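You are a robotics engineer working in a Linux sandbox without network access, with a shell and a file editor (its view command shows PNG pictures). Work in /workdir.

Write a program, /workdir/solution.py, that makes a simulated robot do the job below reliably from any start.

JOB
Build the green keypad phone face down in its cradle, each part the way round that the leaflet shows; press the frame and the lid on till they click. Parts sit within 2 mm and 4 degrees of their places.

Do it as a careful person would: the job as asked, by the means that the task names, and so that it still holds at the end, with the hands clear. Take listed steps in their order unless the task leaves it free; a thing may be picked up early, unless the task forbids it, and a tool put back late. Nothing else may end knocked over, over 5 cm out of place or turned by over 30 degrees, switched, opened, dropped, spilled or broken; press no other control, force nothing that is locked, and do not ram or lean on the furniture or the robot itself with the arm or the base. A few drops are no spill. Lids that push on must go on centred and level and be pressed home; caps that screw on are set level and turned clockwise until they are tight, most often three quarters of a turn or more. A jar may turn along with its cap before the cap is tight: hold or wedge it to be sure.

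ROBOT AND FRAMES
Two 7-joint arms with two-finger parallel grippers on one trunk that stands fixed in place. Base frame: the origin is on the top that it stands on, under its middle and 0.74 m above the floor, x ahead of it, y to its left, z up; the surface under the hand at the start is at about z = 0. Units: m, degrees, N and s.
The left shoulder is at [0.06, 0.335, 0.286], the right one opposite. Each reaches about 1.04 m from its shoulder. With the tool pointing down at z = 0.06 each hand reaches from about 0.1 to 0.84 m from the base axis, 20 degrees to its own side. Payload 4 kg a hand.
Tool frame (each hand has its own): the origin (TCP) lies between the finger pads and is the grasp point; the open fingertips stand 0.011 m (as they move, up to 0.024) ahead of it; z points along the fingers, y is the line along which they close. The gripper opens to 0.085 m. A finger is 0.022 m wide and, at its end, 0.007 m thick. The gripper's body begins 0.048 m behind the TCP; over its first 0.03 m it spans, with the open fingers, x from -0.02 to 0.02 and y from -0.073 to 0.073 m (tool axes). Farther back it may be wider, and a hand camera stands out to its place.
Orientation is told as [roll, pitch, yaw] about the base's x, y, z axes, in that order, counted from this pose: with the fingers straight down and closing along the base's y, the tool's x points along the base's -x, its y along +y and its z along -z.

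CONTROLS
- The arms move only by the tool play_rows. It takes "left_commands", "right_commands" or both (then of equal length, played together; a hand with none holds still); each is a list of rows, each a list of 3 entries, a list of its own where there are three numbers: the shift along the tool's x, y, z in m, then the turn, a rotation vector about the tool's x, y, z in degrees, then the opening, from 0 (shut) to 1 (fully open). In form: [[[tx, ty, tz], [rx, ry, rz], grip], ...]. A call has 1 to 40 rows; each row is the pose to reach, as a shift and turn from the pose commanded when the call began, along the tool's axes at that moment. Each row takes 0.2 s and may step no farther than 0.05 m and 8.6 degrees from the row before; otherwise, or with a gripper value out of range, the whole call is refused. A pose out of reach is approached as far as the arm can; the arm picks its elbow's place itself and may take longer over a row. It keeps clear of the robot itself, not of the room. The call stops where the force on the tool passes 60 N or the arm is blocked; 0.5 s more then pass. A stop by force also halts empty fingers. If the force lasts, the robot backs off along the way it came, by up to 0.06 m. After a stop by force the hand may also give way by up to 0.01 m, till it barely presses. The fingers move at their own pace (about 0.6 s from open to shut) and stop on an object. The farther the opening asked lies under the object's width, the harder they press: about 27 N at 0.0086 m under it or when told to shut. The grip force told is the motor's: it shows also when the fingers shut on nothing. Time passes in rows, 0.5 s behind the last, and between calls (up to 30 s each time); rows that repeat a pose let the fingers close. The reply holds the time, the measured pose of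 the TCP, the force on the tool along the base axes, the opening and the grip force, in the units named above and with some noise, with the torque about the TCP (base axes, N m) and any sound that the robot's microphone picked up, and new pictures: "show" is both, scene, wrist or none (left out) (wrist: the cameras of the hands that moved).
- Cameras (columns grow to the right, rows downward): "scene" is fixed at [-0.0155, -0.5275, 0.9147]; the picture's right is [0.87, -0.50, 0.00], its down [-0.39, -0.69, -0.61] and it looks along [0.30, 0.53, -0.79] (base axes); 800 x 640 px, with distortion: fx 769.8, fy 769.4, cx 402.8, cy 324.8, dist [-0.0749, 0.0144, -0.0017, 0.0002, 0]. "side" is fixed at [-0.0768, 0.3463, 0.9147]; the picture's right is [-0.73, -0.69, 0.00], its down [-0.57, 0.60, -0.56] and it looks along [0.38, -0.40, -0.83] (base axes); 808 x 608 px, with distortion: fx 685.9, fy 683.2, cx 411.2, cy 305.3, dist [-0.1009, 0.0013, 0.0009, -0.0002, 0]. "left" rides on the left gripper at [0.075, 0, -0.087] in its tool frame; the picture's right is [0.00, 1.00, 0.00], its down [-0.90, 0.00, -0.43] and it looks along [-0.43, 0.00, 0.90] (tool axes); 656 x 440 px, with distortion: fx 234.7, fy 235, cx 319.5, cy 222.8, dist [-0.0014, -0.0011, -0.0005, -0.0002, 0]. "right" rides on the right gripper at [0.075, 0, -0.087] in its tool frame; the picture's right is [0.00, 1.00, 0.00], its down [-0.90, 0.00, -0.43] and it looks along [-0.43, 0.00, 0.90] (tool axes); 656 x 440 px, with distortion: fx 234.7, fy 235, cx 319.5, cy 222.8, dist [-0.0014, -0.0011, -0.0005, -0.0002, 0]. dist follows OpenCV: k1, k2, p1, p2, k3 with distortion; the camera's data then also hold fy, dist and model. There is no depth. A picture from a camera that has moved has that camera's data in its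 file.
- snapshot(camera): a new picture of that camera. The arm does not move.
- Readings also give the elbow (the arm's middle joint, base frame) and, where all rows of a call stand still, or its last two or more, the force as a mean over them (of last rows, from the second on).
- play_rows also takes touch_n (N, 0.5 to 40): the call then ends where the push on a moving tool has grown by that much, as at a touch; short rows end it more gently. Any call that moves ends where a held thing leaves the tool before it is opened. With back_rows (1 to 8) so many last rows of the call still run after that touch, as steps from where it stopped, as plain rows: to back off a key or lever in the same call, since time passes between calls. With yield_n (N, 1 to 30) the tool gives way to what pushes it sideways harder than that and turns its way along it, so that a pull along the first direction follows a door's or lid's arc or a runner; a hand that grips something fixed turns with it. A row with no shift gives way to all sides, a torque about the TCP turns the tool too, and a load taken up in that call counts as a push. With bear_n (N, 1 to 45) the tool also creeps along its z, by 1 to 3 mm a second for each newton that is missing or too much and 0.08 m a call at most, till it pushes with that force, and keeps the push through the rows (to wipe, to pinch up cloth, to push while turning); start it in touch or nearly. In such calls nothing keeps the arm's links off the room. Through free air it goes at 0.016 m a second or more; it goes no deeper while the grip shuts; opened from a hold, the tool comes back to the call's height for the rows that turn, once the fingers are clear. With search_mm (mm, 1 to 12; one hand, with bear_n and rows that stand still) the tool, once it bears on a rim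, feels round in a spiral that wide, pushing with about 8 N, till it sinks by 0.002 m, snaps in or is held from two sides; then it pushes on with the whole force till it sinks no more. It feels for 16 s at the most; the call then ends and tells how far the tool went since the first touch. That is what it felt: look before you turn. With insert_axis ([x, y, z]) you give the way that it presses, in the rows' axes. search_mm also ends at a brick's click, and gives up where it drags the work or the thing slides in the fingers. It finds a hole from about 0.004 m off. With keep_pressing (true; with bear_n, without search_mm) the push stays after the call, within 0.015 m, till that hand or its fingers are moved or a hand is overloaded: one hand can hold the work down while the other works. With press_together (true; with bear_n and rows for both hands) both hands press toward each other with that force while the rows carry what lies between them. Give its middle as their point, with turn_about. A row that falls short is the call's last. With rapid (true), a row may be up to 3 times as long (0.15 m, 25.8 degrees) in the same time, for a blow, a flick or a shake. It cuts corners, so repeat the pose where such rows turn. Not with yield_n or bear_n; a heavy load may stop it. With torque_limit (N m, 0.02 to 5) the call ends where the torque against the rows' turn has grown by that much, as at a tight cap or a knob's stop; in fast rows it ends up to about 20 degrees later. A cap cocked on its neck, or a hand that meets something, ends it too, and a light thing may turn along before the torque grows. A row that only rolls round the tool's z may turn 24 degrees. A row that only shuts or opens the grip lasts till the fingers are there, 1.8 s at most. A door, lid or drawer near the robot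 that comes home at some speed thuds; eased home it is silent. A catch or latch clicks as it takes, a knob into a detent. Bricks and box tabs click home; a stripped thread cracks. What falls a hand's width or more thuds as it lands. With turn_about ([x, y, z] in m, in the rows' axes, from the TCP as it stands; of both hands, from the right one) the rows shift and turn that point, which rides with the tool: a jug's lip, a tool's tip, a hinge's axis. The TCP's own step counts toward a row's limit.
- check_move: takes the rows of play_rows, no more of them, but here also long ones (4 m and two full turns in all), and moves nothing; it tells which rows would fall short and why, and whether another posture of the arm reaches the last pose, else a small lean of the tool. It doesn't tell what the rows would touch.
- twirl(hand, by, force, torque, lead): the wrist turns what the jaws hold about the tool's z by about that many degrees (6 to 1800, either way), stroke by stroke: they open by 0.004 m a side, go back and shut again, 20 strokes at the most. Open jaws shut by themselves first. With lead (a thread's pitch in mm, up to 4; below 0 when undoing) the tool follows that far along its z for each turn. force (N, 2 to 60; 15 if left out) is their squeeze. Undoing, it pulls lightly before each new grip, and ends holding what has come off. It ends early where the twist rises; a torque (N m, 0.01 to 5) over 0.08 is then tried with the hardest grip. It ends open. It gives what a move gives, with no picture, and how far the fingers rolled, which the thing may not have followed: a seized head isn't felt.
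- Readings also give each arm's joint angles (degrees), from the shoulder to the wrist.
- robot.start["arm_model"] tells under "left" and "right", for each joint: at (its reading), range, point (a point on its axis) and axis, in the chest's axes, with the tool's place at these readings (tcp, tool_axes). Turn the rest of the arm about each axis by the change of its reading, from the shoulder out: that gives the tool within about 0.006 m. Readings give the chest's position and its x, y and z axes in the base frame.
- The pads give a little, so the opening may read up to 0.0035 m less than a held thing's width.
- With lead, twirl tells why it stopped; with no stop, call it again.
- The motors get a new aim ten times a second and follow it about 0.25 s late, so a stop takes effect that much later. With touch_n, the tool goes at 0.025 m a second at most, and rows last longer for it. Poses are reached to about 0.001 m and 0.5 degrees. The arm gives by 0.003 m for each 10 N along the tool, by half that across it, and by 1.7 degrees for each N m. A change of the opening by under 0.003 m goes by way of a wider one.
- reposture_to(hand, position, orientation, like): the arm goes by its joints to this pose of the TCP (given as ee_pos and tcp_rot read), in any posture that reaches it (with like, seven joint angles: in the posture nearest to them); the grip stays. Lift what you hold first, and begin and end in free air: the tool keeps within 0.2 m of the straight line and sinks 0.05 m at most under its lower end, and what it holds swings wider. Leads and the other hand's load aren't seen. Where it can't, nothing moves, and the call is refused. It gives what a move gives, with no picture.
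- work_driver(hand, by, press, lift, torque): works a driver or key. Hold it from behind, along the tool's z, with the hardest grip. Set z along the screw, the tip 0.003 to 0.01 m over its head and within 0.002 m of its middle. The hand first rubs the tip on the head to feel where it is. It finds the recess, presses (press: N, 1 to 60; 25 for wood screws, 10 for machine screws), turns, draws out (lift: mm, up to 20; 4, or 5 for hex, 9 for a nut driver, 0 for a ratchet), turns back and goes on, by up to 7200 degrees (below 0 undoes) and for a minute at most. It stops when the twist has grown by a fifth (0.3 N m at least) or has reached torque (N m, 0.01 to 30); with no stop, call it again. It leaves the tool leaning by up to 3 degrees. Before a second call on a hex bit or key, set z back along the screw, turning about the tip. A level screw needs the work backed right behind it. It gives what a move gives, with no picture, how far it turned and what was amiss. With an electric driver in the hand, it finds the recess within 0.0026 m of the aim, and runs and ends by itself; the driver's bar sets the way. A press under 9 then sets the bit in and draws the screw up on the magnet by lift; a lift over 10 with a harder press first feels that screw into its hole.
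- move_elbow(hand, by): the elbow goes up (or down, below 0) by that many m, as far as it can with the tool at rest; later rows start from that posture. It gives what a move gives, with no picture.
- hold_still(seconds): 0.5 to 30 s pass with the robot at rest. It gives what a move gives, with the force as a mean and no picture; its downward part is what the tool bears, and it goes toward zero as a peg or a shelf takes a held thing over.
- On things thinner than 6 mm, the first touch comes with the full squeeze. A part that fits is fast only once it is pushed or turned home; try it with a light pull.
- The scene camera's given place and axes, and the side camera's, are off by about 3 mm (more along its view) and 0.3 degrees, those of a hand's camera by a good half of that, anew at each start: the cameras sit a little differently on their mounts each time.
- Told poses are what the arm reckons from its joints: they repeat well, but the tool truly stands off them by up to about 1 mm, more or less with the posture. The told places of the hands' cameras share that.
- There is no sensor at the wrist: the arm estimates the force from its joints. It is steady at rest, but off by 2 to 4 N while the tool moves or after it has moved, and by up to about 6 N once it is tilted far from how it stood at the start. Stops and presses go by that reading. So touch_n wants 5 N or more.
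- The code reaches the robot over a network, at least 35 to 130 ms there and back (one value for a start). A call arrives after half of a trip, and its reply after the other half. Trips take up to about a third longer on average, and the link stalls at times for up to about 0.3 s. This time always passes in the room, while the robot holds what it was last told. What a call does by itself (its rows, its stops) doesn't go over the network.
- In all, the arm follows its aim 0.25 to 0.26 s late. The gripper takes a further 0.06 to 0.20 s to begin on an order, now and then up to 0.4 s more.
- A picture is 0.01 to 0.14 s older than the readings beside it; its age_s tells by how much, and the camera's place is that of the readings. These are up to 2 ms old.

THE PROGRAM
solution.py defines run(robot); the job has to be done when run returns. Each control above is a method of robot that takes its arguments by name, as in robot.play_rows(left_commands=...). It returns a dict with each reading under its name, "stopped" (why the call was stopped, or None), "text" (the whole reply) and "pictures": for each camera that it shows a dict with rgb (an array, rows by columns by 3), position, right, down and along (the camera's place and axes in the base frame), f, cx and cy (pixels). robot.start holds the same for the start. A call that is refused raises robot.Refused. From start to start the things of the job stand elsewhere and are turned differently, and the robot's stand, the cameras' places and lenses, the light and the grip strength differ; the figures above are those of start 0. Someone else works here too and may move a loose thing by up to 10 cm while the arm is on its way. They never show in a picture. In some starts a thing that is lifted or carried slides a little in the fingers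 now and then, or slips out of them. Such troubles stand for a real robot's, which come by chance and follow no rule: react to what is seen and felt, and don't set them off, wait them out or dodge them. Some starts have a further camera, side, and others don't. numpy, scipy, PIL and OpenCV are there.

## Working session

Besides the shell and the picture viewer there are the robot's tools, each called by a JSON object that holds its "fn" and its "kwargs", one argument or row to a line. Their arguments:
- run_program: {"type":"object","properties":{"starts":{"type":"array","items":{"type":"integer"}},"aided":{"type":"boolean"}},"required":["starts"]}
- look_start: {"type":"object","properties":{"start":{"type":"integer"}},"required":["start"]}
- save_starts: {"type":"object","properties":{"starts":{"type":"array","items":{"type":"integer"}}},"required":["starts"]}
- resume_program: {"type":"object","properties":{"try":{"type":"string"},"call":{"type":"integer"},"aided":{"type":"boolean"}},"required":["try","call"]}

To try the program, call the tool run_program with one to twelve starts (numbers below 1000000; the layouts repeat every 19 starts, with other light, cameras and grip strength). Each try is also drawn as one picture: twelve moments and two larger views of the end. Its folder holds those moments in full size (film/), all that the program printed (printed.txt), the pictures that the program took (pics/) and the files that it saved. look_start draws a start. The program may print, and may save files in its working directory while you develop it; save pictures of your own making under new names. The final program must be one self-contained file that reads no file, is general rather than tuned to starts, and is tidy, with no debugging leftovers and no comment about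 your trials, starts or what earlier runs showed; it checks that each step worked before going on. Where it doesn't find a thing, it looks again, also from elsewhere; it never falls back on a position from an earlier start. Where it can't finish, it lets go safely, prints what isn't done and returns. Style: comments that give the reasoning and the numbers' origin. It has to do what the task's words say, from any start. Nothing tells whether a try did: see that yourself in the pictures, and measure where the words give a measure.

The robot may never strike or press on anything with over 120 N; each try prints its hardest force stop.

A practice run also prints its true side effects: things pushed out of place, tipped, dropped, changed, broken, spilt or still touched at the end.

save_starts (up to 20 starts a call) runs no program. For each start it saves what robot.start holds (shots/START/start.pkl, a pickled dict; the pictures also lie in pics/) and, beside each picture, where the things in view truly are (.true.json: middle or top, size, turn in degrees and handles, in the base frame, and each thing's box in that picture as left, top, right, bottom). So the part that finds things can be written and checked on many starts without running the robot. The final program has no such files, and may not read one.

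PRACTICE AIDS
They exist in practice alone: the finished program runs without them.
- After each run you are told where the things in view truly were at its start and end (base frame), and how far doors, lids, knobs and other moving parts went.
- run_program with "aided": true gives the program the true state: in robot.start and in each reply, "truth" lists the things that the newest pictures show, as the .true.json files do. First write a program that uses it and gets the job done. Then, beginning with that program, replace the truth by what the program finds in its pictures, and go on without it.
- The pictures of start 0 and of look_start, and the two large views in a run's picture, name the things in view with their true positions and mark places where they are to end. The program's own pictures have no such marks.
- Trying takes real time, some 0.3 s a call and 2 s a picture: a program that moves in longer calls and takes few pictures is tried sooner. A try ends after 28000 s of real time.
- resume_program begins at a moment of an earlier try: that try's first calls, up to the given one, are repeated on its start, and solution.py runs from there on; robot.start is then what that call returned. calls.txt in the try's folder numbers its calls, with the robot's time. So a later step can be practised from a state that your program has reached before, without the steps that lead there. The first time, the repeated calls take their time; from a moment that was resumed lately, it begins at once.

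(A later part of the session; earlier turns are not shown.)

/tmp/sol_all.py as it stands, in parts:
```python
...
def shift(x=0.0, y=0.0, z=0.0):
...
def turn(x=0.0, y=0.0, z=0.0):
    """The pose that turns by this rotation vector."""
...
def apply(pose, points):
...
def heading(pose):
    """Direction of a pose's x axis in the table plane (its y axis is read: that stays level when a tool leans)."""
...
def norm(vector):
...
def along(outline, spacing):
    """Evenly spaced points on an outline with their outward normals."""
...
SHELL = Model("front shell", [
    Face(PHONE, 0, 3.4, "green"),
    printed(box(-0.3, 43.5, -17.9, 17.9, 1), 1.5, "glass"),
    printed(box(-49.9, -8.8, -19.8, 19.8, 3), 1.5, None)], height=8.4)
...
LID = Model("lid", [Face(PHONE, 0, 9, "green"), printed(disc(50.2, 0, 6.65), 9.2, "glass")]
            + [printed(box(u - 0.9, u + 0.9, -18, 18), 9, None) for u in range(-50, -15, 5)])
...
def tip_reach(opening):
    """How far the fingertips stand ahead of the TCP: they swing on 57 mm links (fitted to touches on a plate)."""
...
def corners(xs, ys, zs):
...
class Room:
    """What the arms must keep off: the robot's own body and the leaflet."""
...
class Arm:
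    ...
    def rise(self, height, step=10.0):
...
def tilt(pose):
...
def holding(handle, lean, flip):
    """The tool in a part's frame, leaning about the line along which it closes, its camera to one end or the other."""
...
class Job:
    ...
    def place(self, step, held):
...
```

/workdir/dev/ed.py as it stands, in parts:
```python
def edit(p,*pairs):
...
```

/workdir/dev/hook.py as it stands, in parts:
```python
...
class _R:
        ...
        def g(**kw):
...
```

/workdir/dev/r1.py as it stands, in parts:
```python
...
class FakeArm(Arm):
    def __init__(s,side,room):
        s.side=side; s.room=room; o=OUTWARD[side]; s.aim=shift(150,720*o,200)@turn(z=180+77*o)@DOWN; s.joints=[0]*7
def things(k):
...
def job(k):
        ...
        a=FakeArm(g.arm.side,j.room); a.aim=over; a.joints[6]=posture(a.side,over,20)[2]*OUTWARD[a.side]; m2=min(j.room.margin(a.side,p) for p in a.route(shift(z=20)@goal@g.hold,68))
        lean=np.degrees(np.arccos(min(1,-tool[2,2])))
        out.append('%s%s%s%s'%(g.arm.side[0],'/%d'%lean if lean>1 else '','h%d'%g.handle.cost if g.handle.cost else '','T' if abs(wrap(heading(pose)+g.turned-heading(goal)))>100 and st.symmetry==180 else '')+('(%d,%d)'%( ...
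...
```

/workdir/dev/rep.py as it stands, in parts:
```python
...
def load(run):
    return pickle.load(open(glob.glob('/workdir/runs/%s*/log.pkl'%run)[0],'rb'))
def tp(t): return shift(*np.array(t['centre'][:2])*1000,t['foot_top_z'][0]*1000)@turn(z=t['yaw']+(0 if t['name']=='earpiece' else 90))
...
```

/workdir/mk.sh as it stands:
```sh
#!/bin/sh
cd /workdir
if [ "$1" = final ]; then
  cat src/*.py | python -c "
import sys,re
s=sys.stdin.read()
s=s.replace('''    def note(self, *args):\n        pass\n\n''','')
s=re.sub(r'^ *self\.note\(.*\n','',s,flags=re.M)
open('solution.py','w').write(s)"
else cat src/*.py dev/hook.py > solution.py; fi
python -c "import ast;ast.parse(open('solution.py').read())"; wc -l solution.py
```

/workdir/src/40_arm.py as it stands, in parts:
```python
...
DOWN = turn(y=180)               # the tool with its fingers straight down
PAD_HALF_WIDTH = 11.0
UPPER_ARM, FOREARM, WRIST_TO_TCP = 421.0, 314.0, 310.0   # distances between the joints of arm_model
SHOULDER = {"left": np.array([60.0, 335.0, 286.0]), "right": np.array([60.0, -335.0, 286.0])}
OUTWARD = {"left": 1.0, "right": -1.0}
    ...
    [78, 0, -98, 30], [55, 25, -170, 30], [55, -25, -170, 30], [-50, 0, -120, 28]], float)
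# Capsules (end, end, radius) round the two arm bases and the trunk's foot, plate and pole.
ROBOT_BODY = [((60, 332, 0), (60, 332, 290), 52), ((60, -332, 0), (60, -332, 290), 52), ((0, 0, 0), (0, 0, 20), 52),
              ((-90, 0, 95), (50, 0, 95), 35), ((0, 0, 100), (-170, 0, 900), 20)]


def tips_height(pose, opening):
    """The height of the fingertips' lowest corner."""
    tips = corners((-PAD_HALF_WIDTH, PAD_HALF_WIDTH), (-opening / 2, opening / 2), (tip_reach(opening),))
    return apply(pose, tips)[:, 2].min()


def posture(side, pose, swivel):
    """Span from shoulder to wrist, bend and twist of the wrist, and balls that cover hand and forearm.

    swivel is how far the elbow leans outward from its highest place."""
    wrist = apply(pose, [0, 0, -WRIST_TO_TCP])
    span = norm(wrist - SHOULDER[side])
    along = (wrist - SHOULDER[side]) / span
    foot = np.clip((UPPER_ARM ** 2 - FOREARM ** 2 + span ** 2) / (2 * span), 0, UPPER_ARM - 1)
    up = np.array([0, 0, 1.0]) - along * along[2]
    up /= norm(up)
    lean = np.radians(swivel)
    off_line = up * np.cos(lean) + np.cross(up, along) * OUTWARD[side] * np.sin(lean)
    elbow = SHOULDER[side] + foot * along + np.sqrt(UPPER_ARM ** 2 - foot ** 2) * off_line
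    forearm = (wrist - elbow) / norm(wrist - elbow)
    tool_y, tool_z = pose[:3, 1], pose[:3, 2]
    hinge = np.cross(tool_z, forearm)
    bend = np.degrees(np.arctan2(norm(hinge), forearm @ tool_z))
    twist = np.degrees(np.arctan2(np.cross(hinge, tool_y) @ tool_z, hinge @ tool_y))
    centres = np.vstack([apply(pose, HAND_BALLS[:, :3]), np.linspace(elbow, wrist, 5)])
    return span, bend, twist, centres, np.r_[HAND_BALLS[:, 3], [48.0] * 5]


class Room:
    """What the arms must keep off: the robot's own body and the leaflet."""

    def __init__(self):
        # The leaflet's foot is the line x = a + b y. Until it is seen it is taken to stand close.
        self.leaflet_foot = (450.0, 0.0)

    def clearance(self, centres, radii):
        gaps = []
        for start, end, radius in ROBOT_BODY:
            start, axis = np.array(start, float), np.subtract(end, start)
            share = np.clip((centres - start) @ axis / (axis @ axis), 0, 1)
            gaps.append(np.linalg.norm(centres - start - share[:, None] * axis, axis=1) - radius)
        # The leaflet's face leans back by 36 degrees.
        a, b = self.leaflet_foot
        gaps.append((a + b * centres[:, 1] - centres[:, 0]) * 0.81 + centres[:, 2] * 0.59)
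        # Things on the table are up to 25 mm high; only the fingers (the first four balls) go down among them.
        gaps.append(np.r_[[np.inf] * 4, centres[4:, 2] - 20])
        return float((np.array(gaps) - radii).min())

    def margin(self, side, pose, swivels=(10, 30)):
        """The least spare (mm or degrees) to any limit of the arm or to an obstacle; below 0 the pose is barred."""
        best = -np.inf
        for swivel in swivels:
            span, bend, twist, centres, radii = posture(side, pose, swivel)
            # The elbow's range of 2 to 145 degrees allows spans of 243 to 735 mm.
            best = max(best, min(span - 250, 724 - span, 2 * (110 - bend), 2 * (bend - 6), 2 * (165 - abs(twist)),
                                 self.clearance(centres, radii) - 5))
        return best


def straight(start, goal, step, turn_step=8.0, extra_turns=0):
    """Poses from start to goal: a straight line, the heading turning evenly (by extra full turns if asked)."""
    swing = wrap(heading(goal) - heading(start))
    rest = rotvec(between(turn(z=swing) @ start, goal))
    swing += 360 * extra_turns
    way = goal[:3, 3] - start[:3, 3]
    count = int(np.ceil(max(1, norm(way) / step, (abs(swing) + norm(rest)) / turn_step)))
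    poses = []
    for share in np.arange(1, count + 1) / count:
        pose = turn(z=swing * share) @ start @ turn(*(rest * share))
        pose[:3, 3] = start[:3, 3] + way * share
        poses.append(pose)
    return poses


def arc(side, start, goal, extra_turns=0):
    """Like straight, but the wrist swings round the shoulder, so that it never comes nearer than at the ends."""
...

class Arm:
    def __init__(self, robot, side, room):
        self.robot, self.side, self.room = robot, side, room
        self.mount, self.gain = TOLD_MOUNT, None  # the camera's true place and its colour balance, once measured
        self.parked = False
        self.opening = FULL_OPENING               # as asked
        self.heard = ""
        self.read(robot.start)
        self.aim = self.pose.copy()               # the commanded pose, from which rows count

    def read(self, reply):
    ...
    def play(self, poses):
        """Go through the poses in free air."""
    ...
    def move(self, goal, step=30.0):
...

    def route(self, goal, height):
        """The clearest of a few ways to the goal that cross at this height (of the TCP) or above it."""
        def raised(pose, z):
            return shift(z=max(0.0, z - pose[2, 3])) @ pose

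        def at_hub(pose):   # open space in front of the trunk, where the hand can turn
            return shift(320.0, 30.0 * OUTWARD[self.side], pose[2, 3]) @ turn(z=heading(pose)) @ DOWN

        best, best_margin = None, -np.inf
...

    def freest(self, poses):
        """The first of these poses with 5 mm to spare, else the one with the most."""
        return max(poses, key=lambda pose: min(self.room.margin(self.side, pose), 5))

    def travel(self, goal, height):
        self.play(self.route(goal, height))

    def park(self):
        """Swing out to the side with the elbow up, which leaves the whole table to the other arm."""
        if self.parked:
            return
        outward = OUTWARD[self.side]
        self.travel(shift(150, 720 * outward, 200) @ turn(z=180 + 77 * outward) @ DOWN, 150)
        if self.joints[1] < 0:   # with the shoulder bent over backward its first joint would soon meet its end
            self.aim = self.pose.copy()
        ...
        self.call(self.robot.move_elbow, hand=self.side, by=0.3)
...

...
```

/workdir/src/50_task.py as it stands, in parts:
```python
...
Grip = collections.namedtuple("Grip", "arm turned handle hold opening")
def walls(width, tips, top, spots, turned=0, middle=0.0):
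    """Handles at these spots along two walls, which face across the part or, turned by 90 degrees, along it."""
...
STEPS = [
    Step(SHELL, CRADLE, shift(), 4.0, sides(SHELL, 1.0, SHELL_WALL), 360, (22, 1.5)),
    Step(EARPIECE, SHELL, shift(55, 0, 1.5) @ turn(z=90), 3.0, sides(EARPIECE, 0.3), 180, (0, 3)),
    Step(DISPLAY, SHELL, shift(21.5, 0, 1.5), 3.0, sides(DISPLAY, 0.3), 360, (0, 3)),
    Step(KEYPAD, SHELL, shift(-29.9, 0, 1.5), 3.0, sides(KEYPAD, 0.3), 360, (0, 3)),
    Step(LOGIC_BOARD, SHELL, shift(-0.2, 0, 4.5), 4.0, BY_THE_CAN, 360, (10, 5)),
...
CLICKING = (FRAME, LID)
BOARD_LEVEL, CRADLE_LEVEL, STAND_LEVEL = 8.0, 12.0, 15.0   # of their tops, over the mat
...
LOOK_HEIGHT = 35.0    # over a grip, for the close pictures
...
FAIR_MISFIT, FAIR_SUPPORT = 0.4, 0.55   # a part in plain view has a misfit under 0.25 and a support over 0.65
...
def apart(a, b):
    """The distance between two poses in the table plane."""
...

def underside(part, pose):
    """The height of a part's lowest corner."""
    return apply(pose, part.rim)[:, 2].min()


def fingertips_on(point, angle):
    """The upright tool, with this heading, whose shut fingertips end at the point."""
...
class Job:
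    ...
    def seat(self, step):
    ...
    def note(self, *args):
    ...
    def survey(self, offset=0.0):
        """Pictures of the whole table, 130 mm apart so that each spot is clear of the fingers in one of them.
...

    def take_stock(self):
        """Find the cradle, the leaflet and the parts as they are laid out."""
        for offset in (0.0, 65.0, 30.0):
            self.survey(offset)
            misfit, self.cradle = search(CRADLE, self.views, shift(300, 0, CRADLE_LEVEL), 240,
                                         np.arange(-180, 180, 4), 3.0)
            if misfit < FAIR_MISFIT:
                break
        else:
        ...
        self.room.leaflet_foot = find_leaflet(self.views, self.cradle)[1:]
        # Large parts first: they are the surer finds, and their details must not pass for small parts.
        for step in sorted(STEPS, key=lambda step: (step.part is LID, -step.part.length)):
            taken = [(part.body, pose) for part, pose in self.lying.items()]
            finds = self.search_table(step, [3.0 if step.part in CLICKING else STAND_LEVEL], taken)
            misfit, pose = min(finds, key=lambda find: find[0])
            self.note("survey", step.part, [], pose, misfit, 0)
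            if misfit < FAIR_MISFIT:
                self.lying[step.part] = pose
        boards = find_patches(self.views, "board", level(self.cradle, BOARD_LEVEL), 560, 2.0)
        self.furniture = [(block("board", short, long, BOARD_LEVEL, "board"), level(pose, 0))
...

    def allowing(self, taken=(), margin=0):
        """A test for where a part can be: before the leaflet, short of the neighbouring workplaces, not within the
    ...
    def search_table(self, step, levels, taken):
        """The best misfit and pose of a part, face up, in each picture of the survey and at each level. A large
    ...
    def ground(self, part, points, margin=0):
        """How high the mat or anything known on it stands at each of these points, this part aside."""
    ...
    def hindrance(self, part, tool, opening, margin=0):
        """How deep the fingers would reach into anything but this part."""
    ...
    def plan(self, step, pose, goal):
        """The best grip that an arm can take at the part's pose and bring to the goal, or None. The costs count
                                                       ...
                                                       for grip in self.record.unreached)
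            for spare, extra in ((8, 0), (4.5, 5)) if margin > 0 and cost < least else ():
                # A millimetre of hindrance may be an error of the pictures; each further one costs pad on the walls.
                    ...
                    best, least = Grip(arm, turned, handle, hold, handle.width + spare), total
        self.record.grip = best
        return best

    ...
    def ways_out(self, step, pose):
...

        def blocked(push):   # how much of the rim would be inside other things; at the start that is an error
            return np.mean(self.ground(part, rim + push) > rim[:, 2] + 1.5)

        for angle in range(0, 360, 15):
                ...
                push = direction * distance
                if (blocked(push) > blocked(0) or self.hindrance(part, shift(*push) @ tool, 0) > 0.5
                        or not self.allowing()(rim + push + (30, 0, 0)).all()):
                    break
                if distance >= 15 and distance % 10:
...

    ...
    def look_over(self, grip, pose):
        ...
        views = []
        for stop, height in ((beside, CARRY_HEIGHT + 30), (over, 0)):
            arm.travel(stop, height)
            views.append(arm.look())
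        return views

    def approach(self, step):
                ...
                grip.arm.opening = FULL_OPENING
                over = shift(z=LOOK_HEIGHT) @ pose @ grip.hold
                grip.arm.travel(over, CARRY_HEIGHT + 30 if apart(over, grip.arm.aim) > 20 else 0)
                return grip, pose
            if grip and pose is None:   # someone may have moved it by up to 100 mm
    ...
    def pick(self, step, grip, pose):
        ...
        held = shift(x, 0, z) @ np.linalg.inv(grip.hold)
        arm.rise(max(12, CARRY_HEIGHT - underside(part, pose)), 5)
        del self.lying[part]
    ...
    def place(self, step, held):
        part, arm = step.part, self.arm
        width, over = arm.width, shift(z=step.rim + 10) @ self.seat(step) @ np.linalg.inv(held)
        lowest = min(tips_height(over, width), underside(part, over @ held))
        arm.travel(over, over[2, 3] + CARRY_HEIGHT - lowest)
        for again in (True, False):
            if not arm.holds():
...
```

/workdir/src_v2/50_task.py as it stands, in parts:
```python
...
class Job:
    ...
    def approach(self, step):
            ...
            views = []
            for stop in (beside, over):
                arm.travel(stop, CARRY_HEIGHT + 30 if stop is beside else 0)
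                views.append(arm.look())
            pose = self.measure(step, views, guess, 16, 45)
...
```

```bash
cd /workdir; python - <<'E'
import sys,glob,os,pickle; sys.path.insert(0,'dev')
from rep import *
import r1
for d in sorted(glob.glob('runs/*')):
    r=os.path.basename(d)
    if not os.path.exists(d+'/log.pkl'): continue
    if int(r[:3])<10 or r[:3] in('025','024'): continue
    try: L,V=load(r)
    except Exception as ex: print(r,'ERR'); continue
    first=r1.things(int(r.split('start')[1])%19); out=[]
    e=next((e for e in L if e['kind']=='note'),None)
    for k,t in e['truth'].items():
        if k in first:
            dd=np.subtract(t['centre'],first[k]['centre'])*1000
            if np.linalg.norm(dd)>4: out.append((e['n'],k,dd.round().tolist()))
    print(r,out)
    del L,V
E
```

```text
010_start0 []
010_start5 []
011_start0 []
011_start5 []
011_start9 []
012_start0 []
012_start5 []
013_start0 []
013_start5 []
013_start9 []
014_start5 []
014_start9 []
015_start0 []
015_start14 []
015_start8 []
015_start9 []
016_start8 []
016_start9 []
017_start8 []
017_start9 []
018_start2 []
018_start3 []
018_start9 []
019_start3 []
020_start3 []
021_start11 []
021_start3 []
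021_start6 []
023_start107 []
023_start113 []
023_start190 []
023_start191 []
023_start192 []
023_start194 []
023_start195 []
023_start197 []
026_start107 []
026_start193 []
026_start196 []
026_start198 []
026_start200 []
026_start201 []
```

```bash
cd /workdir; cat dev/ed.py; python - <<'E'
import sys; sys.path.insert(0,'dev')
from ed import *
edit('src/40_arm.py',
('''              ((-90, 0, 95), (50, 0, 95), 35), ((0, 0, 100), (-170, 0, 900), 20)]
''','''              ((-90, 0, 95), (50, 0, 95), 35), ((0, 0, 100), (-170, 0, 900), 20)]
# The other arm's upper arm, as it stands when it is parked.
PARKED = {"left": (SHOULDER["right"], (130, -458, 680), 52), "right": (SHOULDER["left"], (130, 458, 680), 52)}
NO_LOAD = np.zeros((0, 3))
'''),
('''def tips_height(pose, opening):
    """The height of the fingertips' lowest corner."""
    tips = corners((-PAD_HALF_WIDTH, PAD_HALF_WIDTH), (-opening / 2, opening / 2), (tip_reach(opening),))
    return apply(pose, tips)[:, 2].min()
''','''def tips_height(pose, opening, load=NO_LOAD):
    """The height of the lowest corner of the fingertips, and of a load (points in the tool's frame)."""
    tips = corners((-PAD_HALF_WIDTH, PAD_HALF_WIDTH), (-opening / 2, opening / 2), (tip_reach(opening),))
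    return apply(pose, np.vstack([tips, load]))[:, 2].min()
'''),
('''    along = (wrist - SHOULDER[side]) / span
''','''    line = (wrist - SHOULDER[side]) / span
'''),
('''    up = np.array([0, 0, 1.0]) - along * along[2]
''','''    up = np.array([0, 0, 1.0]) - line * line[2]
'''),
('np.cross(up, along) * OUTWARD','np.cross(up, line) * OUTWARD'),
('foot * along + np.sqrt','foot * line + np.sqrt'),
('''    def clearance(self, centres, radii):
        gaps = []
        for start, end, radius in ROBOT_BODY:
''','''    def clearance(self, side, centres, radii):
        gaps = []
        for start, end, radius in ROBOT_BODY + [PARKED[side]]:
'''),
('''        # Things on the table are up to 25 mm high; only the fingers (the first four balls) go down among them.
        gaps.append(np.r_[[np.inf] * 4, centres[4:, 2] - 20])
        return float((np.array(gaps) - radii).min())

    def margin(self, side, pose, swivels=(10, 30)):
''','''        return float((np.array(gaps) - radii).min())

    def margin(self, side, pose, load=NO_LOAD):
'''),
('''        for swivel in swivels:
            span, bend, twist, centres, radii = posture(side, pose, swivel)
            # The elbow's range of 2 to 145 degrees allows spans of 243 to 735 mm.
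            best = max(best, min(span - 250, 724 - span, 2 * (110 - bend), 2 * (bend - 6), 2 * (165 - abs(twist)),
                                 self.clearance(centres, radii) - 5))
''','''        for swivel in (10, 30):
            span, bend, twist, centres, radii = posture(side, pose, swivel)
            # Things on the table are up to 25 mm high; only the fingers (the first four balls) go down among them.
            over_table = (centres[:, 2] - radii)[4:].min() - 25
            clear = self.clearance(side, np.vstack([centres, apply(pose, load)]), np.r_[radii, np.zeros(len(load))]) - 5
            # The elbow's range of 2 to 145 degrees allows spans of 243 to 735 mm.
            joints = span - 250, 724 - span, 2 * (110 - bend), 2 * (bend - 6), 2 * (165 - abs(twist))
            best = max(best, min(over_table, clear, *joints))
'''),
)
span('src/40_arm.py','    def route(self','    def freest(') if False else None
E
python - <<'E'
import re
s=open('/workdir/src/40_arm.py').read()
a=s.index('    def route(self'); b=s.index('    def freest(')
s=s[:a]+'''    def route(self, goal, height, load):
        """The clearest of a few ways to the goal on which fingertips and load cross at this height or above it."""
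        def raised(pose, z):
            return shift(z=max(0.0, z - tips_height(pose, min(self.opening, self.width), load))) @ pose

        def at_hub(pose):   # open space in front of the trunk, where the hand can turn
            return shift(320.0, 30.0 * OUTWARD[self.side], pose[2, 3]) @ turn(z=heading(pose)) @ DOWN

        def margin(poses):
            return min(self.room.margin(self.side, pose, load) for pose in poses)

        best, best_margin = None, -np.inf
        twist = self.joints[6] * OUTWARD[self.side]
        enough = min(margin([self.aim, goal]) - 3, 10)
        for z, by_hub, uprightly in itertools.product((height, max(height, 150.0)), (False, True), (False, True)):
            outward, homeward = [self.aim, raised(self.aim, z)], [raised(goal, z), goal]
            for detour in [upright] * uprightly + [at_hub] * by_hub:
                outward, homeward = outward + [raised(detour(outward[-1]), z)], [raised(detour(homeward[0]), z)] + homeward
            stops = outward + homeward
            ways = []
            for extra in (0, 1, -1):
                poses = [pose for index, (a, b) in enumerate(zip(stops, stops[1:])) if not np.allclose(a, b)
                         for pose in arc(self.side, a, b, extra * (index == len(outward) - 1))] or [goal]
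                twists = np.unwrap([twist] + [posture(self.side, pose, 20)[2] for pose in poses], period=360)
                ways.append((abs(twists[-1]), poses))
            # The last joint cannot pass +-175 degrees, so only one sense of turning ends inside its range.
            poses = min(ways, key=lambda way: way[0])[1]
            if margin(poses) > best_margin:
                best, best_margin = poses, margin(poses)
            if best_margin >= enough:
                break
        return best

'''+s[b:]
s=s.replace('''    def travel(self, goal, height):
        self.play(self.route(goal, height))''','''    def travel(self, goal, height=CARRY_HEIGHT, load=NO_LOAD):
        self.play(self.route(goal, height, load))''')
s=s.replace("@ DOWN, 150)\n","@ DOWN, 140)\n")
s=s.replace('''PAD_HALF_WIDTH = 11.0
''','''PAD_HALF_WIDTH = 11.0
CARRY_HEIGHT = 38.0              # of fingertips and load: the open phone, the tallest thing on the way, is 30 mm high
''')
open('/workdir/src/40_arm.py','w').write(s)
E
grep -n "travel(\|route(" src/50_task.py dev/*.py | cut -c1-200
```

```text
def edit(p,*pairs):
    s=open(p).read()
    for a,b in pairs:
        assert s.count(a)==1,(p,s.count(a),a[:70]); s=s.replace(a,b)
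    open(p,'w').write(s)
def span(p,a,b):
    s=open(p).read(); assert s.count(a)==1,(s.count(a),a); i=s.index(a); return s[i:s.index(b,i)]
src/50_task.py:196:                arm.travel(shift(340, y - offset * outward, 125) @ turn(y=10) @ turn(z=90 * outward) @ DOWN, 125)
src/50_task.py:426:                arm.travel(shift(z=15) @ tool, CARRY_HEIGHT + 30)
src/50_task.py:444:            arm.travel(stop, height)
src/50_task.py:472:                grip.arm.travel(over, CARRY_HEIGHT + 30 if apart(over, grip.arm.aim) > 20 else 0)
src/50_task.py:582:            self.arm.travel(self.arm.freest(poses), CARRY_HEIGHT + 15)
src/50_task.py:629:        arm.travel(shift(z=25) @ pose @ first, CARRY_HEIGHT + 30)
src/50_task.py:641:        arm.travel(over @ first, 0)
src/50_task.py:657:        arm.travel(over, over[2, 3] + CARRY_HEIGHT - lowest)
src/50_task.py:710:        arm.travel(shift(z=max(10.0, arm.aim[2, 3] - tool[2, 3])) @ tool, 0)
dev/collect.py:18:        try: a.travel(P,h); return True
dev/r1.py:36:        m=min(j.room.margin(g.arm.side,p) for p in g.arm.route(over,68))
dev/r1.py:37:        a=FakeArm(g.arm.side,j.room); a.aim=over; a.joints[6]=posture(a.side,over,20)[2]*OUTWARD[a.side]; m2=min(j.room.margin(a.side,p) for p in a.route(shift(z=20)@goal@g.hold,68))
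dev/t1.py:7:        try: a.travel(P,h); return True
dev/x_dragtest.py:13:            g=pose@np.linalg.inv(held); arm.travel(shift(z=20)@g,68); arm.feel(shift(z=-5)@g); arm.set_opening(arm.width+6); arm.rise(30)
dev/x_dragtest.py:18:            arm.travel(shift(z=8)@top,0); arm.feel(shift(z=-12)@top,1.5)
dev/x_dragtest.py:24:            arm.travel(shift(z=12)@job.seat(STEPS[0])@shift(*{EARPIECE:(50,0),LOUDSPEAKER:(20,0),DISPLAY:(-30,0)}[part])@np.linalg.inv(held),68); arm.set_opening(arm.width+6); arm
dev/x_drop.py:11:        poses=arm.route(over,arm.aim[2,3]); k=int(g.integers(max(1,len(poses)//4),len(poses)))
```

```bash
cd /workdir; python - <<'E'
import sys; sys.path.insert(0,'dev')
from ed import *
edit('src/50_task.py',
('''CARRY_HEIGHT = 38.0   # of fingertips and load: the open phone, the tallest thing on the way, is 30 mm high
''',''),
('@ DOWN, 125)\n','@ DOWN, 100)\n'),
('arm.travel(shift(z=15) @ tool, CARRY_HEIGHT + 30)','arm.travel(shift(z=15) @ tool)'),
('''        for stop, height in ((beside, CARRY_HEIGHT + 30), (over, 0)):
            arm.travel(stop, height)
''','''        for stop in (beside, over):
            arm.travel(stop)
'''),
('''                over = shift(z=LOOK_HEIGHT) @ pose @ grip.hold
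                grip.arm.travel(over, CARRY_HEIGHT + 30 if apart(over, grip.arm.aim) > 20 else 0)
''','''                grip.arm.travel(shift(z=LOOK_HEIGHT) @ pose @ grip.hold)
'''),
('self.arm.travel(self.arm.freest(poses), CARRY_HEIGHT + 15)','self.arm.travel(self.arm.freest(poses))'),
('arm.travel(shift(z=25) @ pose @ first, CARRY_HEIGHT + 30)','arm.travel(shift(z=25) @ pose @ first)'),
('arm.travel(over @ first, 0)','arm.travel(over @ first)'),
('''        width, over = arm.width, shift(z=step.rim + 10) @ self.seat(step) @ np.linalg.inv(held)
        lowest = min(tips_height(over, width), underside(part, over @ held))
        arm.travel(over, over[2, 3] + CARRY_HEIGHT - lowest)
''','''        width = arm.width
        arm.travel(shift(z=step.rim + 10) @ self.seat(step) @ np.linalg.inv(held), load=apply(held, part.rim))
'''),
('''def underside(part, pose):
    """The height of a part's lowest corner."""
    return apply(pose, part.rim)[:, 2].min()


''',''),
('arm.rise(max(12, CARRY_HEIGHT - underside(part, pose)), 5)','arm.rise(max(12, CARRY_HEIGHT - tips_height(arm.pose, arm.width, apply(held, part.rim))), 5)'),
# refresh loose parts
('''        # Large parts first: they are the surer finds, and their details must not pass for small parts.
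        for step in sorted(STEPS, key=lambda step: (step.part is LID, -step.part.length)):
            taken = [(part.body, pose) for part, pose in self.lying.items()]
            finds = self.search_table(step, [3.0 if step.part in CLICKING else STAND_LEVEL], taken)
            misfit, pose = min(finds, key=lambda find: find[0])
            self.note("survey", step.part, [], pose, misfit, 0)
            if misfit < FAIR_MISFIT:
                self.lying[step.part] = pose
        boards''','''        self.sight_parts(STEPS)
        boards'''),
('''    def take_stock(self):
''','''    def sight_parts(self, steps):
        """Find the parts of these steps in the survey, face up on their stands, the frame and the lid near the mat."""
        taken = [(SHELL.body, self.cradle)]
        # Large parts first: they are the surer finds, and their details must not pass for small parts.
        for step in sorted(steps, key=lambda step: (step.part is LID, -step.part.length)):
            finds = self.search_table(step, [3.0 if step.part in CLICKING else STAND_LEVEL], taken)
            misfit, pose = min(finds, key=lambda find: find[0])
            self.note("survey", step.part, [], pose, misfit, 0)
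            if misfit < FAIR_MISFIT:
                self.lying[step.part] = pose
                taken.append((step.part.body, pose))

    def take_stock(self):
'''),
('''            self.survey(offset)
            for _ in range(3):
''','''            self.survey(offset)
            self.sight_parts([later for later in STEPS if later.part not in (step.part, *self.built)])
            for _ in range(3):
'''),
('''        def blocked(push):   # how much of the rim would be inside other things; at the start that is an error
            return np.mean(self.ground(part, rim + push) > rim[:, 2] + 1.5)
''','''        def blocked(push):   # how much of the rim would be inside other things or within 30 mm of the leaflet
            return np.mean((self.ground(part, rim + push) > rim[:, 2] + 1.5) | ~self.allowing()(rim + push + (30, 0, 0)))
'''),
('''                if (blocked(push) > blocked(0) or self.hindrance(part, shift(*push) @ tool, 0) > 0.5
                        or not self.allowing()(rim + push + (30, 0, 0)).all()):
''','''                if blocked(push) > blocked(0) or self.hindrance(part, shift(*push) @ tool, 0) > 0.5:
'''),
)
edit('dev/r1.py',('s.joints=[0]*7','s.joints=[0]*7; s.width=s.opening=85'),('g.arm.route(over,68)','g.arm.route(over,38,NO_LOAD)'),
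('m2=min(j.room.margin(a.side,p) for p in a.route(shift(z=20)@goal@g.hold,68))','ld=apply(np.linalg.inv(g.hold),st.part.rim); a.width=a.opening=g.handle.width; a.aim=shift(z=38-tips_height(tool,a.width,ld))@tool; rt=a.route(shift(z=20)@goal@g.hold,38,ld); m2=min(j.room.margin(a.side,p,ld) for p in rt); lo=min(tips_height(p,a.width,ld) for p in rt); assert lo>29,(k,st.part.name,lo)'))
edit('dev/x_drop.py',('arm.route(over,arm.aim[2,3])','arm.route(over,CARRY_HEIGHT,apply(held,step.part.rim))'))
E
./mk.sh; cat dev/lib.py | head -20; cd dev; time python r1.py; python - <<'E'
from rep import *
R=Room(); R.leaflet_foot=(500,0)
def P(p,r): return shift(*p)@turn(z=r[2])@turn(y=r[1])@turn(x=r[0])@DOWN
print(R.margin('left',P([181.9,-375.2,87.4],[0.1,4.7,52.1])),R.margin('left',P([104.3,-476.4,63.5],[0,-30.1,-128.2])),R.margin('right',P([91.4,-492.3,25.9],[-2.4,23.6,-131.3])))
E
```

```text
1653 solution.py
import sys,glob,pickle,time
sys.path.insert(0,'/workdir/dev')
src=''.join(open(f).read() for f in sorted(glob.glob('/workdir/src/*.py')))
open('/tmp/sol_all.py','w').write(src)
exec(compile(src,'/tmp/sol_all.py','exec'))
from data import logs
np.set_printoptions(precision=2,suppress=True,linewidth=200)
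MODELS={'front shell':SHELL,'earpiece':EARPIECE,'small display':DISPLAY,'rubber keypad':KEYPAD,'logic board':LOGIC_BOARD,'middle frame':FRAME,'vibration motor':MOTOR,'square camera':CAMERA,'round loudspeaker':LOUDSPEAKER,'slim battery':BATTERY,'battery lid':LID}
def tpose(t): return shift(*(np.array(t['centre'])*1000-[0,0,t['size'][2]*500]))@turn(z=t['yaw']+90) if t['foot_top_z'][0]!=0.015 else shift(*np.array(t['centre'][:2])*1000,15)@turn(z=t['yaw']+90)
def d6(a,b): d=between(a,b); return np.r_[d[:3,3],rotvec(d)]
def mkviews(log,mounts=True):
    g={s:colour_gain([l['pic'] for l in log if l['side']==s and l['tag'].startswith('survey')]) for s in ('left','right')}
    M={s:find_mount([View(l['pic'],l['pose'],l['w'],TOLD_MOUNT,g[s]) for l in log if l['side']==s and l['tag'].startswith('survey')]) if mounts else TOLD_MOUNT for s in g}
    for l in log: l['view']=View(l['pic'],l['pose'],l['w'],M[l['side']],g[l['side']]); l['mount']=M[l['side']]
    return log
def save(fn,im): cv2.imwrite(fn,np.ascontiguousarray(im[:,:,::-1]))
def sheet(ims,fn,c=4):
    H=max(i.shape[0] for i in ims); W=max(i.shape[1] for i in ims)
    ims=[np.pad(i,((0,H-i.shape[0]),(0,W-i.shape[1]),(0,0))) for i in ims]
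    while len(ims)%c: ims.append(np.zeros_like(ims[0]))
0 [350.0 -20.0] l l l r r r l l l l r
1 [350.0 80.0] l l r rh6(6,30) r r r r r r l
2 [350.0 80.0] l l r r r r l l l l l
3 [350.0 80.0] l l r r r r l l l l l
4 [300.0 -70.0] r l l r r r lh3 l l l l
5 [350.0 -20.0] l l l r r r l l l l lh8
6 [350.0 80.0] l l r rh6 r l l l l l l
7 [350.0 30.0] l l r r r r l l l l r
8 [350.0 30.0] l l l r r r l l l l l
9 [350.0 -70.0] l l l l l l lh3(7,32) l/9 l l r
10 [300.0 80.0] l l r r r r/9h24 l l l l l
11 [350.0 80.0] r r r r r r r r r r l
12 [350.0 -120.0] l l/29(2,18) l r r l/29h16(-3,2) r/29(4,18) l/10h15 l l r
13 [350.0 30.0] l l r r r r/9 l l l l l
14 [350.0 80.0] r r r r r l l l l l l
15 [350.0 -120.0] l l l l l r/20 l/9h15 r/9 l l l
16 [300.0 30.0] l l r r r r l l l l r
17 [350.0 80.0] r r r r/10h6 r r l l l l l
18 [300.0 -70.0] l l r r r l l l l l r
5.264209445352208 11.92115148978688 13.271148272772393
real	0m33.149s
user	0m32.683s
sys	0m0.114s
```

```bash
cd /workdir/dev; python - <<'E'
from rep import *
R=Room(); R.leaflet_foot=(500,0)
def P(p,r): return shift(*p)@turn(z=r[2])@turn(y=r[1])@turn(x=r[0])@DOWN
L,V=load('026_start107')
C={e['n']:e for e in L if e['kind']=='call'}
r=C[244]['reply']; p0=P(np.array(r['left_ee_pos'])*1000,r['left_tcp_rot'])
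for row in C[245]['kw']['left_commands']:
    p=p0@shift(*np.array(row[0])*1000)@turn(*row[1]); print(p[:3,3],heading(p),tilt(p),R.margin('left',p),posture('left',p,20)[:3])
print(C[245]['reply']['text'][-500:])
p=P([181.9,-375.2,87.4],[0.1,4.7,52.1])
sp,b,t,c,rad=posture('left',p,20)
for i,(cc,rr) in enumerate(zip(c,rad)): print(i,cc,R.clearance('left',cc[None],np.array([rr])))
E
```

```text
[255.9 -243.5 88.7] 52.099999999999994 0.10000000000019954 63.25108507400708 (621.3810033154034, np.float64(64.85386167313592), np.float64(43.06772208416014))
[239.6 -279.5 88.7] 52.099999999999994 0.10000000000019954 41.241911093806976 (650.3204881444615, np.float64(69.47471413195107), np.float64(42.79443342574483))
[221.0 -316.4 88.6] 52.099999999999994 0.10000000000019954 21.075210627311208 (680.6897420921676, np.float64(75.28548304856689), np.float64(42.858724115416784))
[199.9 -354.2 88.5] 52.099999999999994 0.10000000000019954 11.444569471654063 (712.5554305283459, np.float64(83.648398668064), np.float64(43.731051119245215))
[180.0 -379.8 88.5] 52.099999999999994 5.900000000000109 4.615696301370804 (712.287322186029, np.float64(79.10403717607981), np.float64(44.33683279955813))
[160.3 -405.1 88.4] 52.099999999999994 11.899999999999997 -4.269413492128464 (711.509497013957, np.float64(74.16933111563857), np.float64(45.314806002333086))
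[141.1 -429.8 88.4] 52.099999999999994 17.899999999999984 -5.44363677075718 (710.3003844515189, np.float64(68.91836198940392), np.float64(46.80804249000377))
[122.5 -453.7 88.3] 52.099999999999994 23.90000000000001 0.7978350478465472 (708.787106776066, np.float64(63.468540506121464), np.float64(48.985765679278096))
[104.7 -476.5 88.3] 52.099999999999994 29.89999999999999 12.257335783202947 (707.1400096394625, np.float64(57.98039740508912), np.float64(52.049338689752446))
bot's body; short by 0.005 m and 1.0 degrees)
right_ee_pos: [0.1499, -0.7205, 0.1994]
right_tcp_rot: [-0.3, -0.1, 103.2]
right_force: [-0.6, 0.6, -1.2]
right_moment: [-0.14, -0.06, 0.17]
right_gripper_width: 0.0853
right_finger_force: 0.0
right_joint angles: [-59.9, 19.9, 23.2, 104.9, -9.5, 57.2, 10.2]
right_elbow: [0.128, -0.4589, 0.681]
left joints allow a turn about the tool's z of: [20.0, 0.0]
chest position: [0.0, -0.0, 0.2856]
chest axes: [[1.0, 0.0, 0.0], [0.0, 1.0, 0.0], [0.0, 0.0, 1.0]]
0 [158.0 -357.1 82.5] 33.13229573011725
1 [205.3 -393.9 82.4] 89.96567684394356
2 [153.1 -350.5 109.4] 20.868007622609056
3 [213.0 -397.1 109.3] 92.31068647715296
4 [149.5 -343.7 147.3] 10.264209445352208
5 [220.5 -399.0 147.1] 93.94260964162544
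6 [186.8 -369.2 182.1] 35.14478568227162
7 [189.4 -366.0 231.9] 36.785343833744804
8 [192.2 -362.5 286.7] 33.49465200455944
9 [195.1 -359.0 341.5] 25.287712487676004
10 [197.9 -355.5 396.4] 16.108150002802503
11 [139.2 -430.3 191.5] 44.25318025648157
12 [137.3 -392.3 261.4] 16.023254908980803
13 [176.7 -423.0 261.3] 64.61163121897286
14 [218.7 -328.2 202.9] 78.76060264859399
15 [166.9 -45.1 432.1] 168.61074229574098
16 [174.6 -122.7 423.2] 163.9381434611555
17 [182.4 -200.3 414.2] 98.13967251062019
18 [190.2 -277.9 405.3] 43.83344649421241
19 [197.9 -355.5 396.4] 18.108150002802503
```

```bash
cd /workdir; python - <<'E'
import sys; sys.path.insert(0,'dev')
from ed import *
s=open('src/40_arm.py').read()
a=s.index('    def route(self'); b=s.index('    def freest(')
s=s[:a]+s[b:]
# move Room behind the path helpers
a=s.index('class Room:'); b=s.index('def straight(')
room=s[a:b].rstrip('\n')+'\n'; s=s[:a]+s[b:]
room+='''
    def route(self, side, start, goal, twist, opening, load=NO_LOAD, height=CARRY_HEIGHT):
        """The clearest of a few ways on which fingertips and load cross at this height or above it, and its margin."""
        def raised(pose, z):
            return shift(z=max(0.0, z - tips_height(pose, opening, load))) @ pose

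        def at_hub(pose):   # open space in front of the trunk, where the hand can turn
            return shift(320.0, 30.0 * OUTWARD[side], pose[2, 3]) @ turn(z=heading(pose)) @ DOWN

        def margin(poses):
            return min(self.margin(side, pose, load) for pose in poses)

        best, enough = (None, -np.inf), min(margin([start, goal]) - 3, 10)
        for z, by_hub, uprightly in itertools.product((height, max(height, 150.0)), (False, True), (False, True)):
            ends = [start, raised(start, z)], [goal, raised(goal, z)]
            for detour, end in itertools.product([upright] * uprightly + [at_hub] * by_hub, ends):
                end.append(raised(detour(end[-1]), z))
            stops = ends[0] + ends[1][::-1]
            ways = []
            for extra in (0, 1, -1):
                poses = [pose for index, (a, b) in enumerate(zip(stops, stops[1:]), 1) if not np.allclose(a, b)
                         for pose in arc(side, a, b, extra * (index == len(ends[0])))] or [goal]
                twists = np.unwrap([twist] + [posture(side, pose, 20)[2] for pose in poses], period=360)
                ways.append((abs(twists[-1]), poses))
            # The last joint cannot pass +-175 degrees, so only one sense of turning ends inside its range.
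            poses = min(ways, key=lambda way: way[0])[1]
            best = max(best, (poses, margin(poses)), key=lambda way: way[1])
            if best[1] >= enough:
                break
        return best


'''
s=s.replace('class Arm:\n',room+'class Arm:\n')
s=s.replace('''    def travel(self, goal, height=CARRY_HEIGHT, load=NO_LOAD):
        self.play(self.route(goal, height, load))''','''    def travel(self, goal, **options):
        twist, opening = self.joints[6] * OUTWARD[self.side], min(self.opening, self.width)
        self.play(self.room.route(self.side, self.aim, goal, twist, opening, **options)[0])''')
s=s.replace("@ DOWN, 140)\n","@ DOWN, height=140)\n")
open('src/40_arm.py','w').write(s)
edit('src/50_task.py',
('@ DOWN, 100)\n','@ DOWN, height=100)\n'),
('@ tool, 0)\n        arm.move(shift(z=5)','@ tool, height=0)\n        arm.move(shift(z=5)'),
(span('src/50_task.py','            for spare, extra in ((8, 0), (4.5, 5)) if margin','        self.record.grip = best'),
'''            if margin <= 0 or cost >= least:
                continue
            # A millimetre of hindrance may be an error of the pictures; each further one costs pad on the walls.
            # Things may also stand 3 mm from where they seem to.
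            extra, opening = min((extra + sum(price * max(0, self.hindrance(step.part, start @ hold, opening, near) - 1)
                                              for near, price in ((0, 9), (3, 3))), opening)
                                 for extra, opening in ((0, handle.width + 8), (5, handle.width + 4.5)))
            cost += extra
            if cost < least and margin < 40:   # far from all limits the way between the two is free as well
                first, last = (shift(z=LOOK_HEIGHT) @ place @ hold for place in (start, goal))
                twist = posture(arm.side, first, 20)[2]
                cost += 3 * max(0, 8 - self.room.route(arm.side, first, last, twist, opening)[1])
            if cost < least:
                best, least = Grip(arm, turned, handle, hold, opening), cost
'''))
s=open('dev/r1.py').read()
a=s.index("        m=min(j.room.margin"); b=s.index("        lean=np.deg")
s=s[:a]+'''        sd=g.arm.side; m=j.room.route(sd,g.arm.aim,over,0,85)[1]
        ld=apply(np.linalg.inv(g.hold),st.part.rim); w=g.handle.width; st0=shift(z=38-tips_height(tool,w,ld))@tool
        rt,m2=j.room.route(sd,st0,shift(z=20)@goal@g.hold,posture(sd,st0,20)[2],w,ld); assert min(tips_height(p,w,ld) for p in rt)>29
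'''+s[b:]
open('dev/r1.py','w').write(s)
edit('dev/x_drop.py',('arm.route(over,CARRY_HEIGHT,apply(held,step.part.rim))','job.room.route(arm.side,arm.aim,over,arm.joints[6]*OUTWARD[arm.side],arm.width,apply(held,step.part.rim))[0]'))
E
./mk.sh; cd dev; time python r1.py
```

```text
1657 solution.py
0 [350.0 -20.0] l l l r r r l l l l r
1 [350.0 80.0] l l r rh6(6,30) r r r r r r l
2 [350.0 80.0] l l r r r r l l l l l
3 [350.0 80.0] l l r r r r l l l l l
4 [300.0 -70.0] r l l r r r lh3 l l l l
5 [350.0 -20.0] l l l r r r l l l l lh8
6 [350.0 80.0] l l r rh6 r l l l l l l
7 [350.0 30.0] l l r r r r l l l l r
8 [350.0 30.0] l l l r r r l l l l l
9 [350.0 -70.0] l l l l l l lh3(7,32) l/9 l l r
10 [300.0 80.0] l l r r r r/9h24 l l l l l
11 [350.0 80.0] r r r r r r r r r r l
12 [350.0 -120.0] l l/29(2,18) l r r l/29h16(-3,2) r/29(4,18) l/10h15 l l r
13 [350.0 30.0] l l r r r r/9 l l l l l
14 [350.0 80.0] r r r r r l l l l l l
15 [350.0 -120.0] l l l l l r/20 l/9h15 r/9 l l l
16 [300.0 30.0] l l r r r r l l l l r
17 [350.0 80.0] r r r r/10h6 r r l l l l l
18 [300.0 -70.0] l l r r r l l l l l r
real	0m26.853s
user	0m26.445s
sys	0m0.072s
```

```bash
cd /workdir; python - <<'E'
import sys; sys.path.insert(0,'dev')
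from ed import *
edit('src/40_arm.py',
('''# Capsules (end, end, radius) round the two arm bases and the trunk's foot, plate and pole.
ROBOT_BODY = [((60, 332, 0), (60, 332, 290), 52), ((60, -332, 0), (60, -332, 290), 52), ((0, 0, 0), (0, 0, 20), 52),
''','''# Capsules (end, end, radius) round the two arm bases and the trunk's foot, plate and pole. They include the distance
# at which the robot stops by itself.
ROBOT_BODY = [((60, 332, 0), (60, 332, 290), 57), ((60, -332, 0), (60, -332, 290), 57), ((0, 0, 0), (0, 0, 20), 52),
'''),
(span('src/40_arm.py','        def at_hub(pose):','        def margin(poses)'),
'''        def at_hub(y):   # open space in front of the trunk, where the hand can turn
            return lambda pose: shift(330, y * OUTWARD[side], pose[2, 3]) @ turn(z=heading(pose)) @ DOWN

'''),
(span('src/40_arm.py','        for z, by_hub, uprightly in','                end.append'),
'''        for z, hubs, uprightly in itertools.product((height, max(height, 150.0)), ([], [at_hub(30)], [at_hub(-170)]), (0, 1)):
            ends = [start, raised(start, z)], [goal, raised(goal, z)]
            for detour, end in itertools.product([upright] * uprightly + hubs, ends):
'''))
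E
./mk.sh; cd dev; time python r1.py
```

```text
1658 solution.py
0 [350.0 -20.0] l l l r r r l l l l r
1 [350.0 80.0] l l r rh6(1,25) r r r r r r l
2 [350.0 80.0] l l r r r r l l l l l
3 [350.0 80.0] l l r r r r l l l l l
4 [300.0 -70.0] r l l r r r lh3 l l l l
5 [350.0 -20.0] l l l r r r l l l l lh16
6 [350.0 80.0] l l r rh6 r l l l l l l
7 [350.0 30.0] l l r r r r l l l l r
8 [350.0 30.0] l l l r r r l l l l l
9 [350.0 -70.0] l l l l l l lh3(7,32) l/9 l l r
10 [300.0 80.0] l l r r r r/9h24 l l l l l
11 [350.0 80.0] r r r r r r r r r r l
12 [350.0 -120.0] l l/29h15(2,12) l r r l/29h16(-6,-2) r/39 l/10h15 l l r
13 [350.0 30.0] l l r r r r/9 l l l l l
14 [350.0 80.0] r r r r r l l l l l l
15 [350.0 -120.0] l l l l l r/20 l/9h15 r/9 l l l
16 [300.0 30.0] l l r r r r l l l l r
17 [350.0 80.0] r r r r/10h6 r r l l l l l
18 [300.0 -70.0] l l r r r l l l l l r
real	0m27.414s
user	0m27.311s
sys	0m0.064s
```

```bash
cd /workdir; python - <<'E'
import sys; sys.path.insert(0,'dev')
from ed import *
edit('src/50_task.py',('cost += 3 * max(0, 8 - self.room.route(arm.side, first, last, twist, opening)[1])','cost += 8 * max(0, 6 - self.room.route(arm.side, first, last, twist, opening)[1])'))
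E
./mk.sh; cd dev; time python r1.py | grep "(" ; python - <<'E'
from r1 import *
j,T=job(12); L,V=load('026_start107')
e=[e for e in L if e['kind']=='note' and e['tag']=='measure' and e['part']=='middle frame'][0]
s=[x for x in L if x['kind']=='note' and x['tag']=='survey' and x['part']=='middle frame'][0]
st=STEPS[5]
for pose in (e['pose'],s['pose']):
  for side in OUTWARD:
    j.arm=j.arms[side]
    g=j.plan(st,pose,j.cradle@st.seat); tool=pose@g.hold
    print(g.arm.side,g.handle.cost,tool[:3,3],heading(tool),tilt(tool),j.room.margin(g.arm.side,tool),j.room.route(g.arm.side,g.arm.aim,shift(z=35)@tool,0,85)[1])
E
```

```text
1658 solution.py
1 [350.0 80.0] l l r rh6(1,25) r r r r r r l
9 [350.0 -70.0] l l l l l l lh3(7,32) l/9 l l r
12 [350.0 -120.0] l l/29h15(2,12) l r r l/29h16(-6,-2) r/39 l/10h15 l l r
right 25.018806959750282 [91.5 -491.9 26.3] -130.13252824738524 23.125909244217365 10.40793016025276 16.10783671404141
right 25.018806959750282 [91.5 -491.9 26.3] -130.13252824738524 23.125909244217365 10.40793016025276 16.10783671404141
left 16.0 [104.7 -476.6 28.0] 52.0 29.99999999999998 7.258650108580426 -7.3707739239982715
left 16.0 [104.7 -476.6 28.0] 52.0 29.99999999999998 7.258650108580426 -7.3707739239982715
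real	0m28.459s
user	0m27.912s
sys	0m0.133s
```

```bash
cd /workdir/dev; python - <<'E'
from r1 import *
j,T=job(12); L,V=load('026_start107')
s=[x for x in L if x['kind']=='note' and x['tag']=='survey' and x['part']=='middle frame'][0]
st=STEPS[5]; pose=s['pose']; goal=j.cradle@st.seat
for side in OUTWARD:
  for h in st.handles:
    for flip in (0,180):
      row=[]
      for lean in range(-40,41,10):
        hold=holding(h,lean,flip)
        row.append('%4d/%-4d'%tuple(min(j.room.margin(side,shift(z=z)@p@hold) for z in(0,35)) for p in (pose,goal)))
      print(side[0],'%3d'%h.place[0,3],'%3d'%flip,' '.join(row))
E
```

```text
l   0   0 -228/10   -191/32   -151/44   -113/46    -71/45    -31/46     -2/44     -7/40     -9/24  
l   0 180 -228/34   -191/40   -151/44   -113/46    -71/45    -31/46     -2/37     -7/16     -9/-4  
l  16   0 -215/10   -178/32   -139/44   -101/46    -60/45    -20/46     -8/44    -10/35    -10/11  
l  16 180 -215/34   -178/40   -139/44   -101/46    -60/45    -20/43     -8/24    -10/3     -10/-17 
l -16   0 -242/10   -204/32   -164/44   -125/46    -83/45    -42/46     -6/44     -1/40     -5/34  
l -16 180 -242/34   -204/40   -164/44   -125/46    -83/45    -42/46     -6/44     -1/28     -5/8   
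l  32   0 -202/10   -165/32   -126/44    -89/46    -48/45     -9/46    -10/44    -10/22     -8/-1  
l  32 180 -202/34   -165/40   -126/44    -89/46    -48/45     -9/30    -10/11    -10/-9     -8/-29 
l -32   0 -255/10   -217/32   -177/44   -137/46    -95/45    -54/46    -16/44      7/40      1/34  
l -32 180 -255/34   -217/40   -177/44   -137/46    -95/45    -54/46    -16/44      7/32     -2/10  
l  48   0 -189/10   -152/32   -114/44    -77/46    -37/45    -10/46     -9/33     -7/9      -3/-14 
l  48 180 -189/34   -152/40   -114/44    -77/46    -37/39    -10/17     -9/-1     -7/-22    -3/-42 
l -48   0 -269/10   -230/32   -189/44   -150/46   -107/45    -65/46    -27/44      8/40      9/34  
l -48 180 -269/34   -230/40   -189/44   -150/46   -107/45    -65/46    -27/44      8/32     -2/10  
r   0   0   -2/-18    -3/3     -44/36    -78/46   -107/45   -119/46   -113/44    -89/40    -55/24  
r   0 180   20/-18    -3/3     -44/36    -78/46   -107/45   -119/46   -113/37    -89/16    -55/-4  
r  16   0   -2/-12   -17/12    -56/44    -88/46   -112/45   -118/46   -106/44    -79/35    -43/11  
r  16 180   20/-17   -17/11    -56/44    -88/46   -112/45   -118/43   -106/24    -79/3     -43/-17 
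r -16   0   -2/-24    10/-4    -31/26    -67/46   -100/45   -118/46   -118/44    -99/40    -67/34  
r -16 180   20/-24    10/-4    -31/26    -67/46   -100/45   -118/46   -118/44    -99/28    -67/8   
r  32   0   -2/-5    -31/21    -68/44    -97/46   -116/45   -115/46    -98/44    -67/22    -30/-1  
r  32 180    9/-17   -31/18    -68/44    -97/46   -116/45   -115/30    -98/11    -67/-9    -30/-29 
r -32   0   -2/-28    18/-11   -18/16    -56/46    -91/45   -115/46   -121/44   -108/40    -79/34  
r -32 180   20/-28    24/-11   -18/16    -56/46    -91/45   -115/46   -121/44   -108/32    -79/10  
r  48   0   -4/2     -44/31    -79/44   -104/46   -117/45   -110/46    -88/33    -55/9     -16/-14 
r  48 180   -4/-10   -44/25    -79/44   -104/46   -117/39   -110/17    -88/-1    -55/-22   -16/-42 
r -48   0   -2/-31    18/-17    -4/8     -44/40    -82/45   -110/46   -123/44   -115/40    -89/34  
r -48 180   20/-31    26/-17    -4/8     -44/40    -82/45   -110/46   -123/44   -115/32    -89/10  
```

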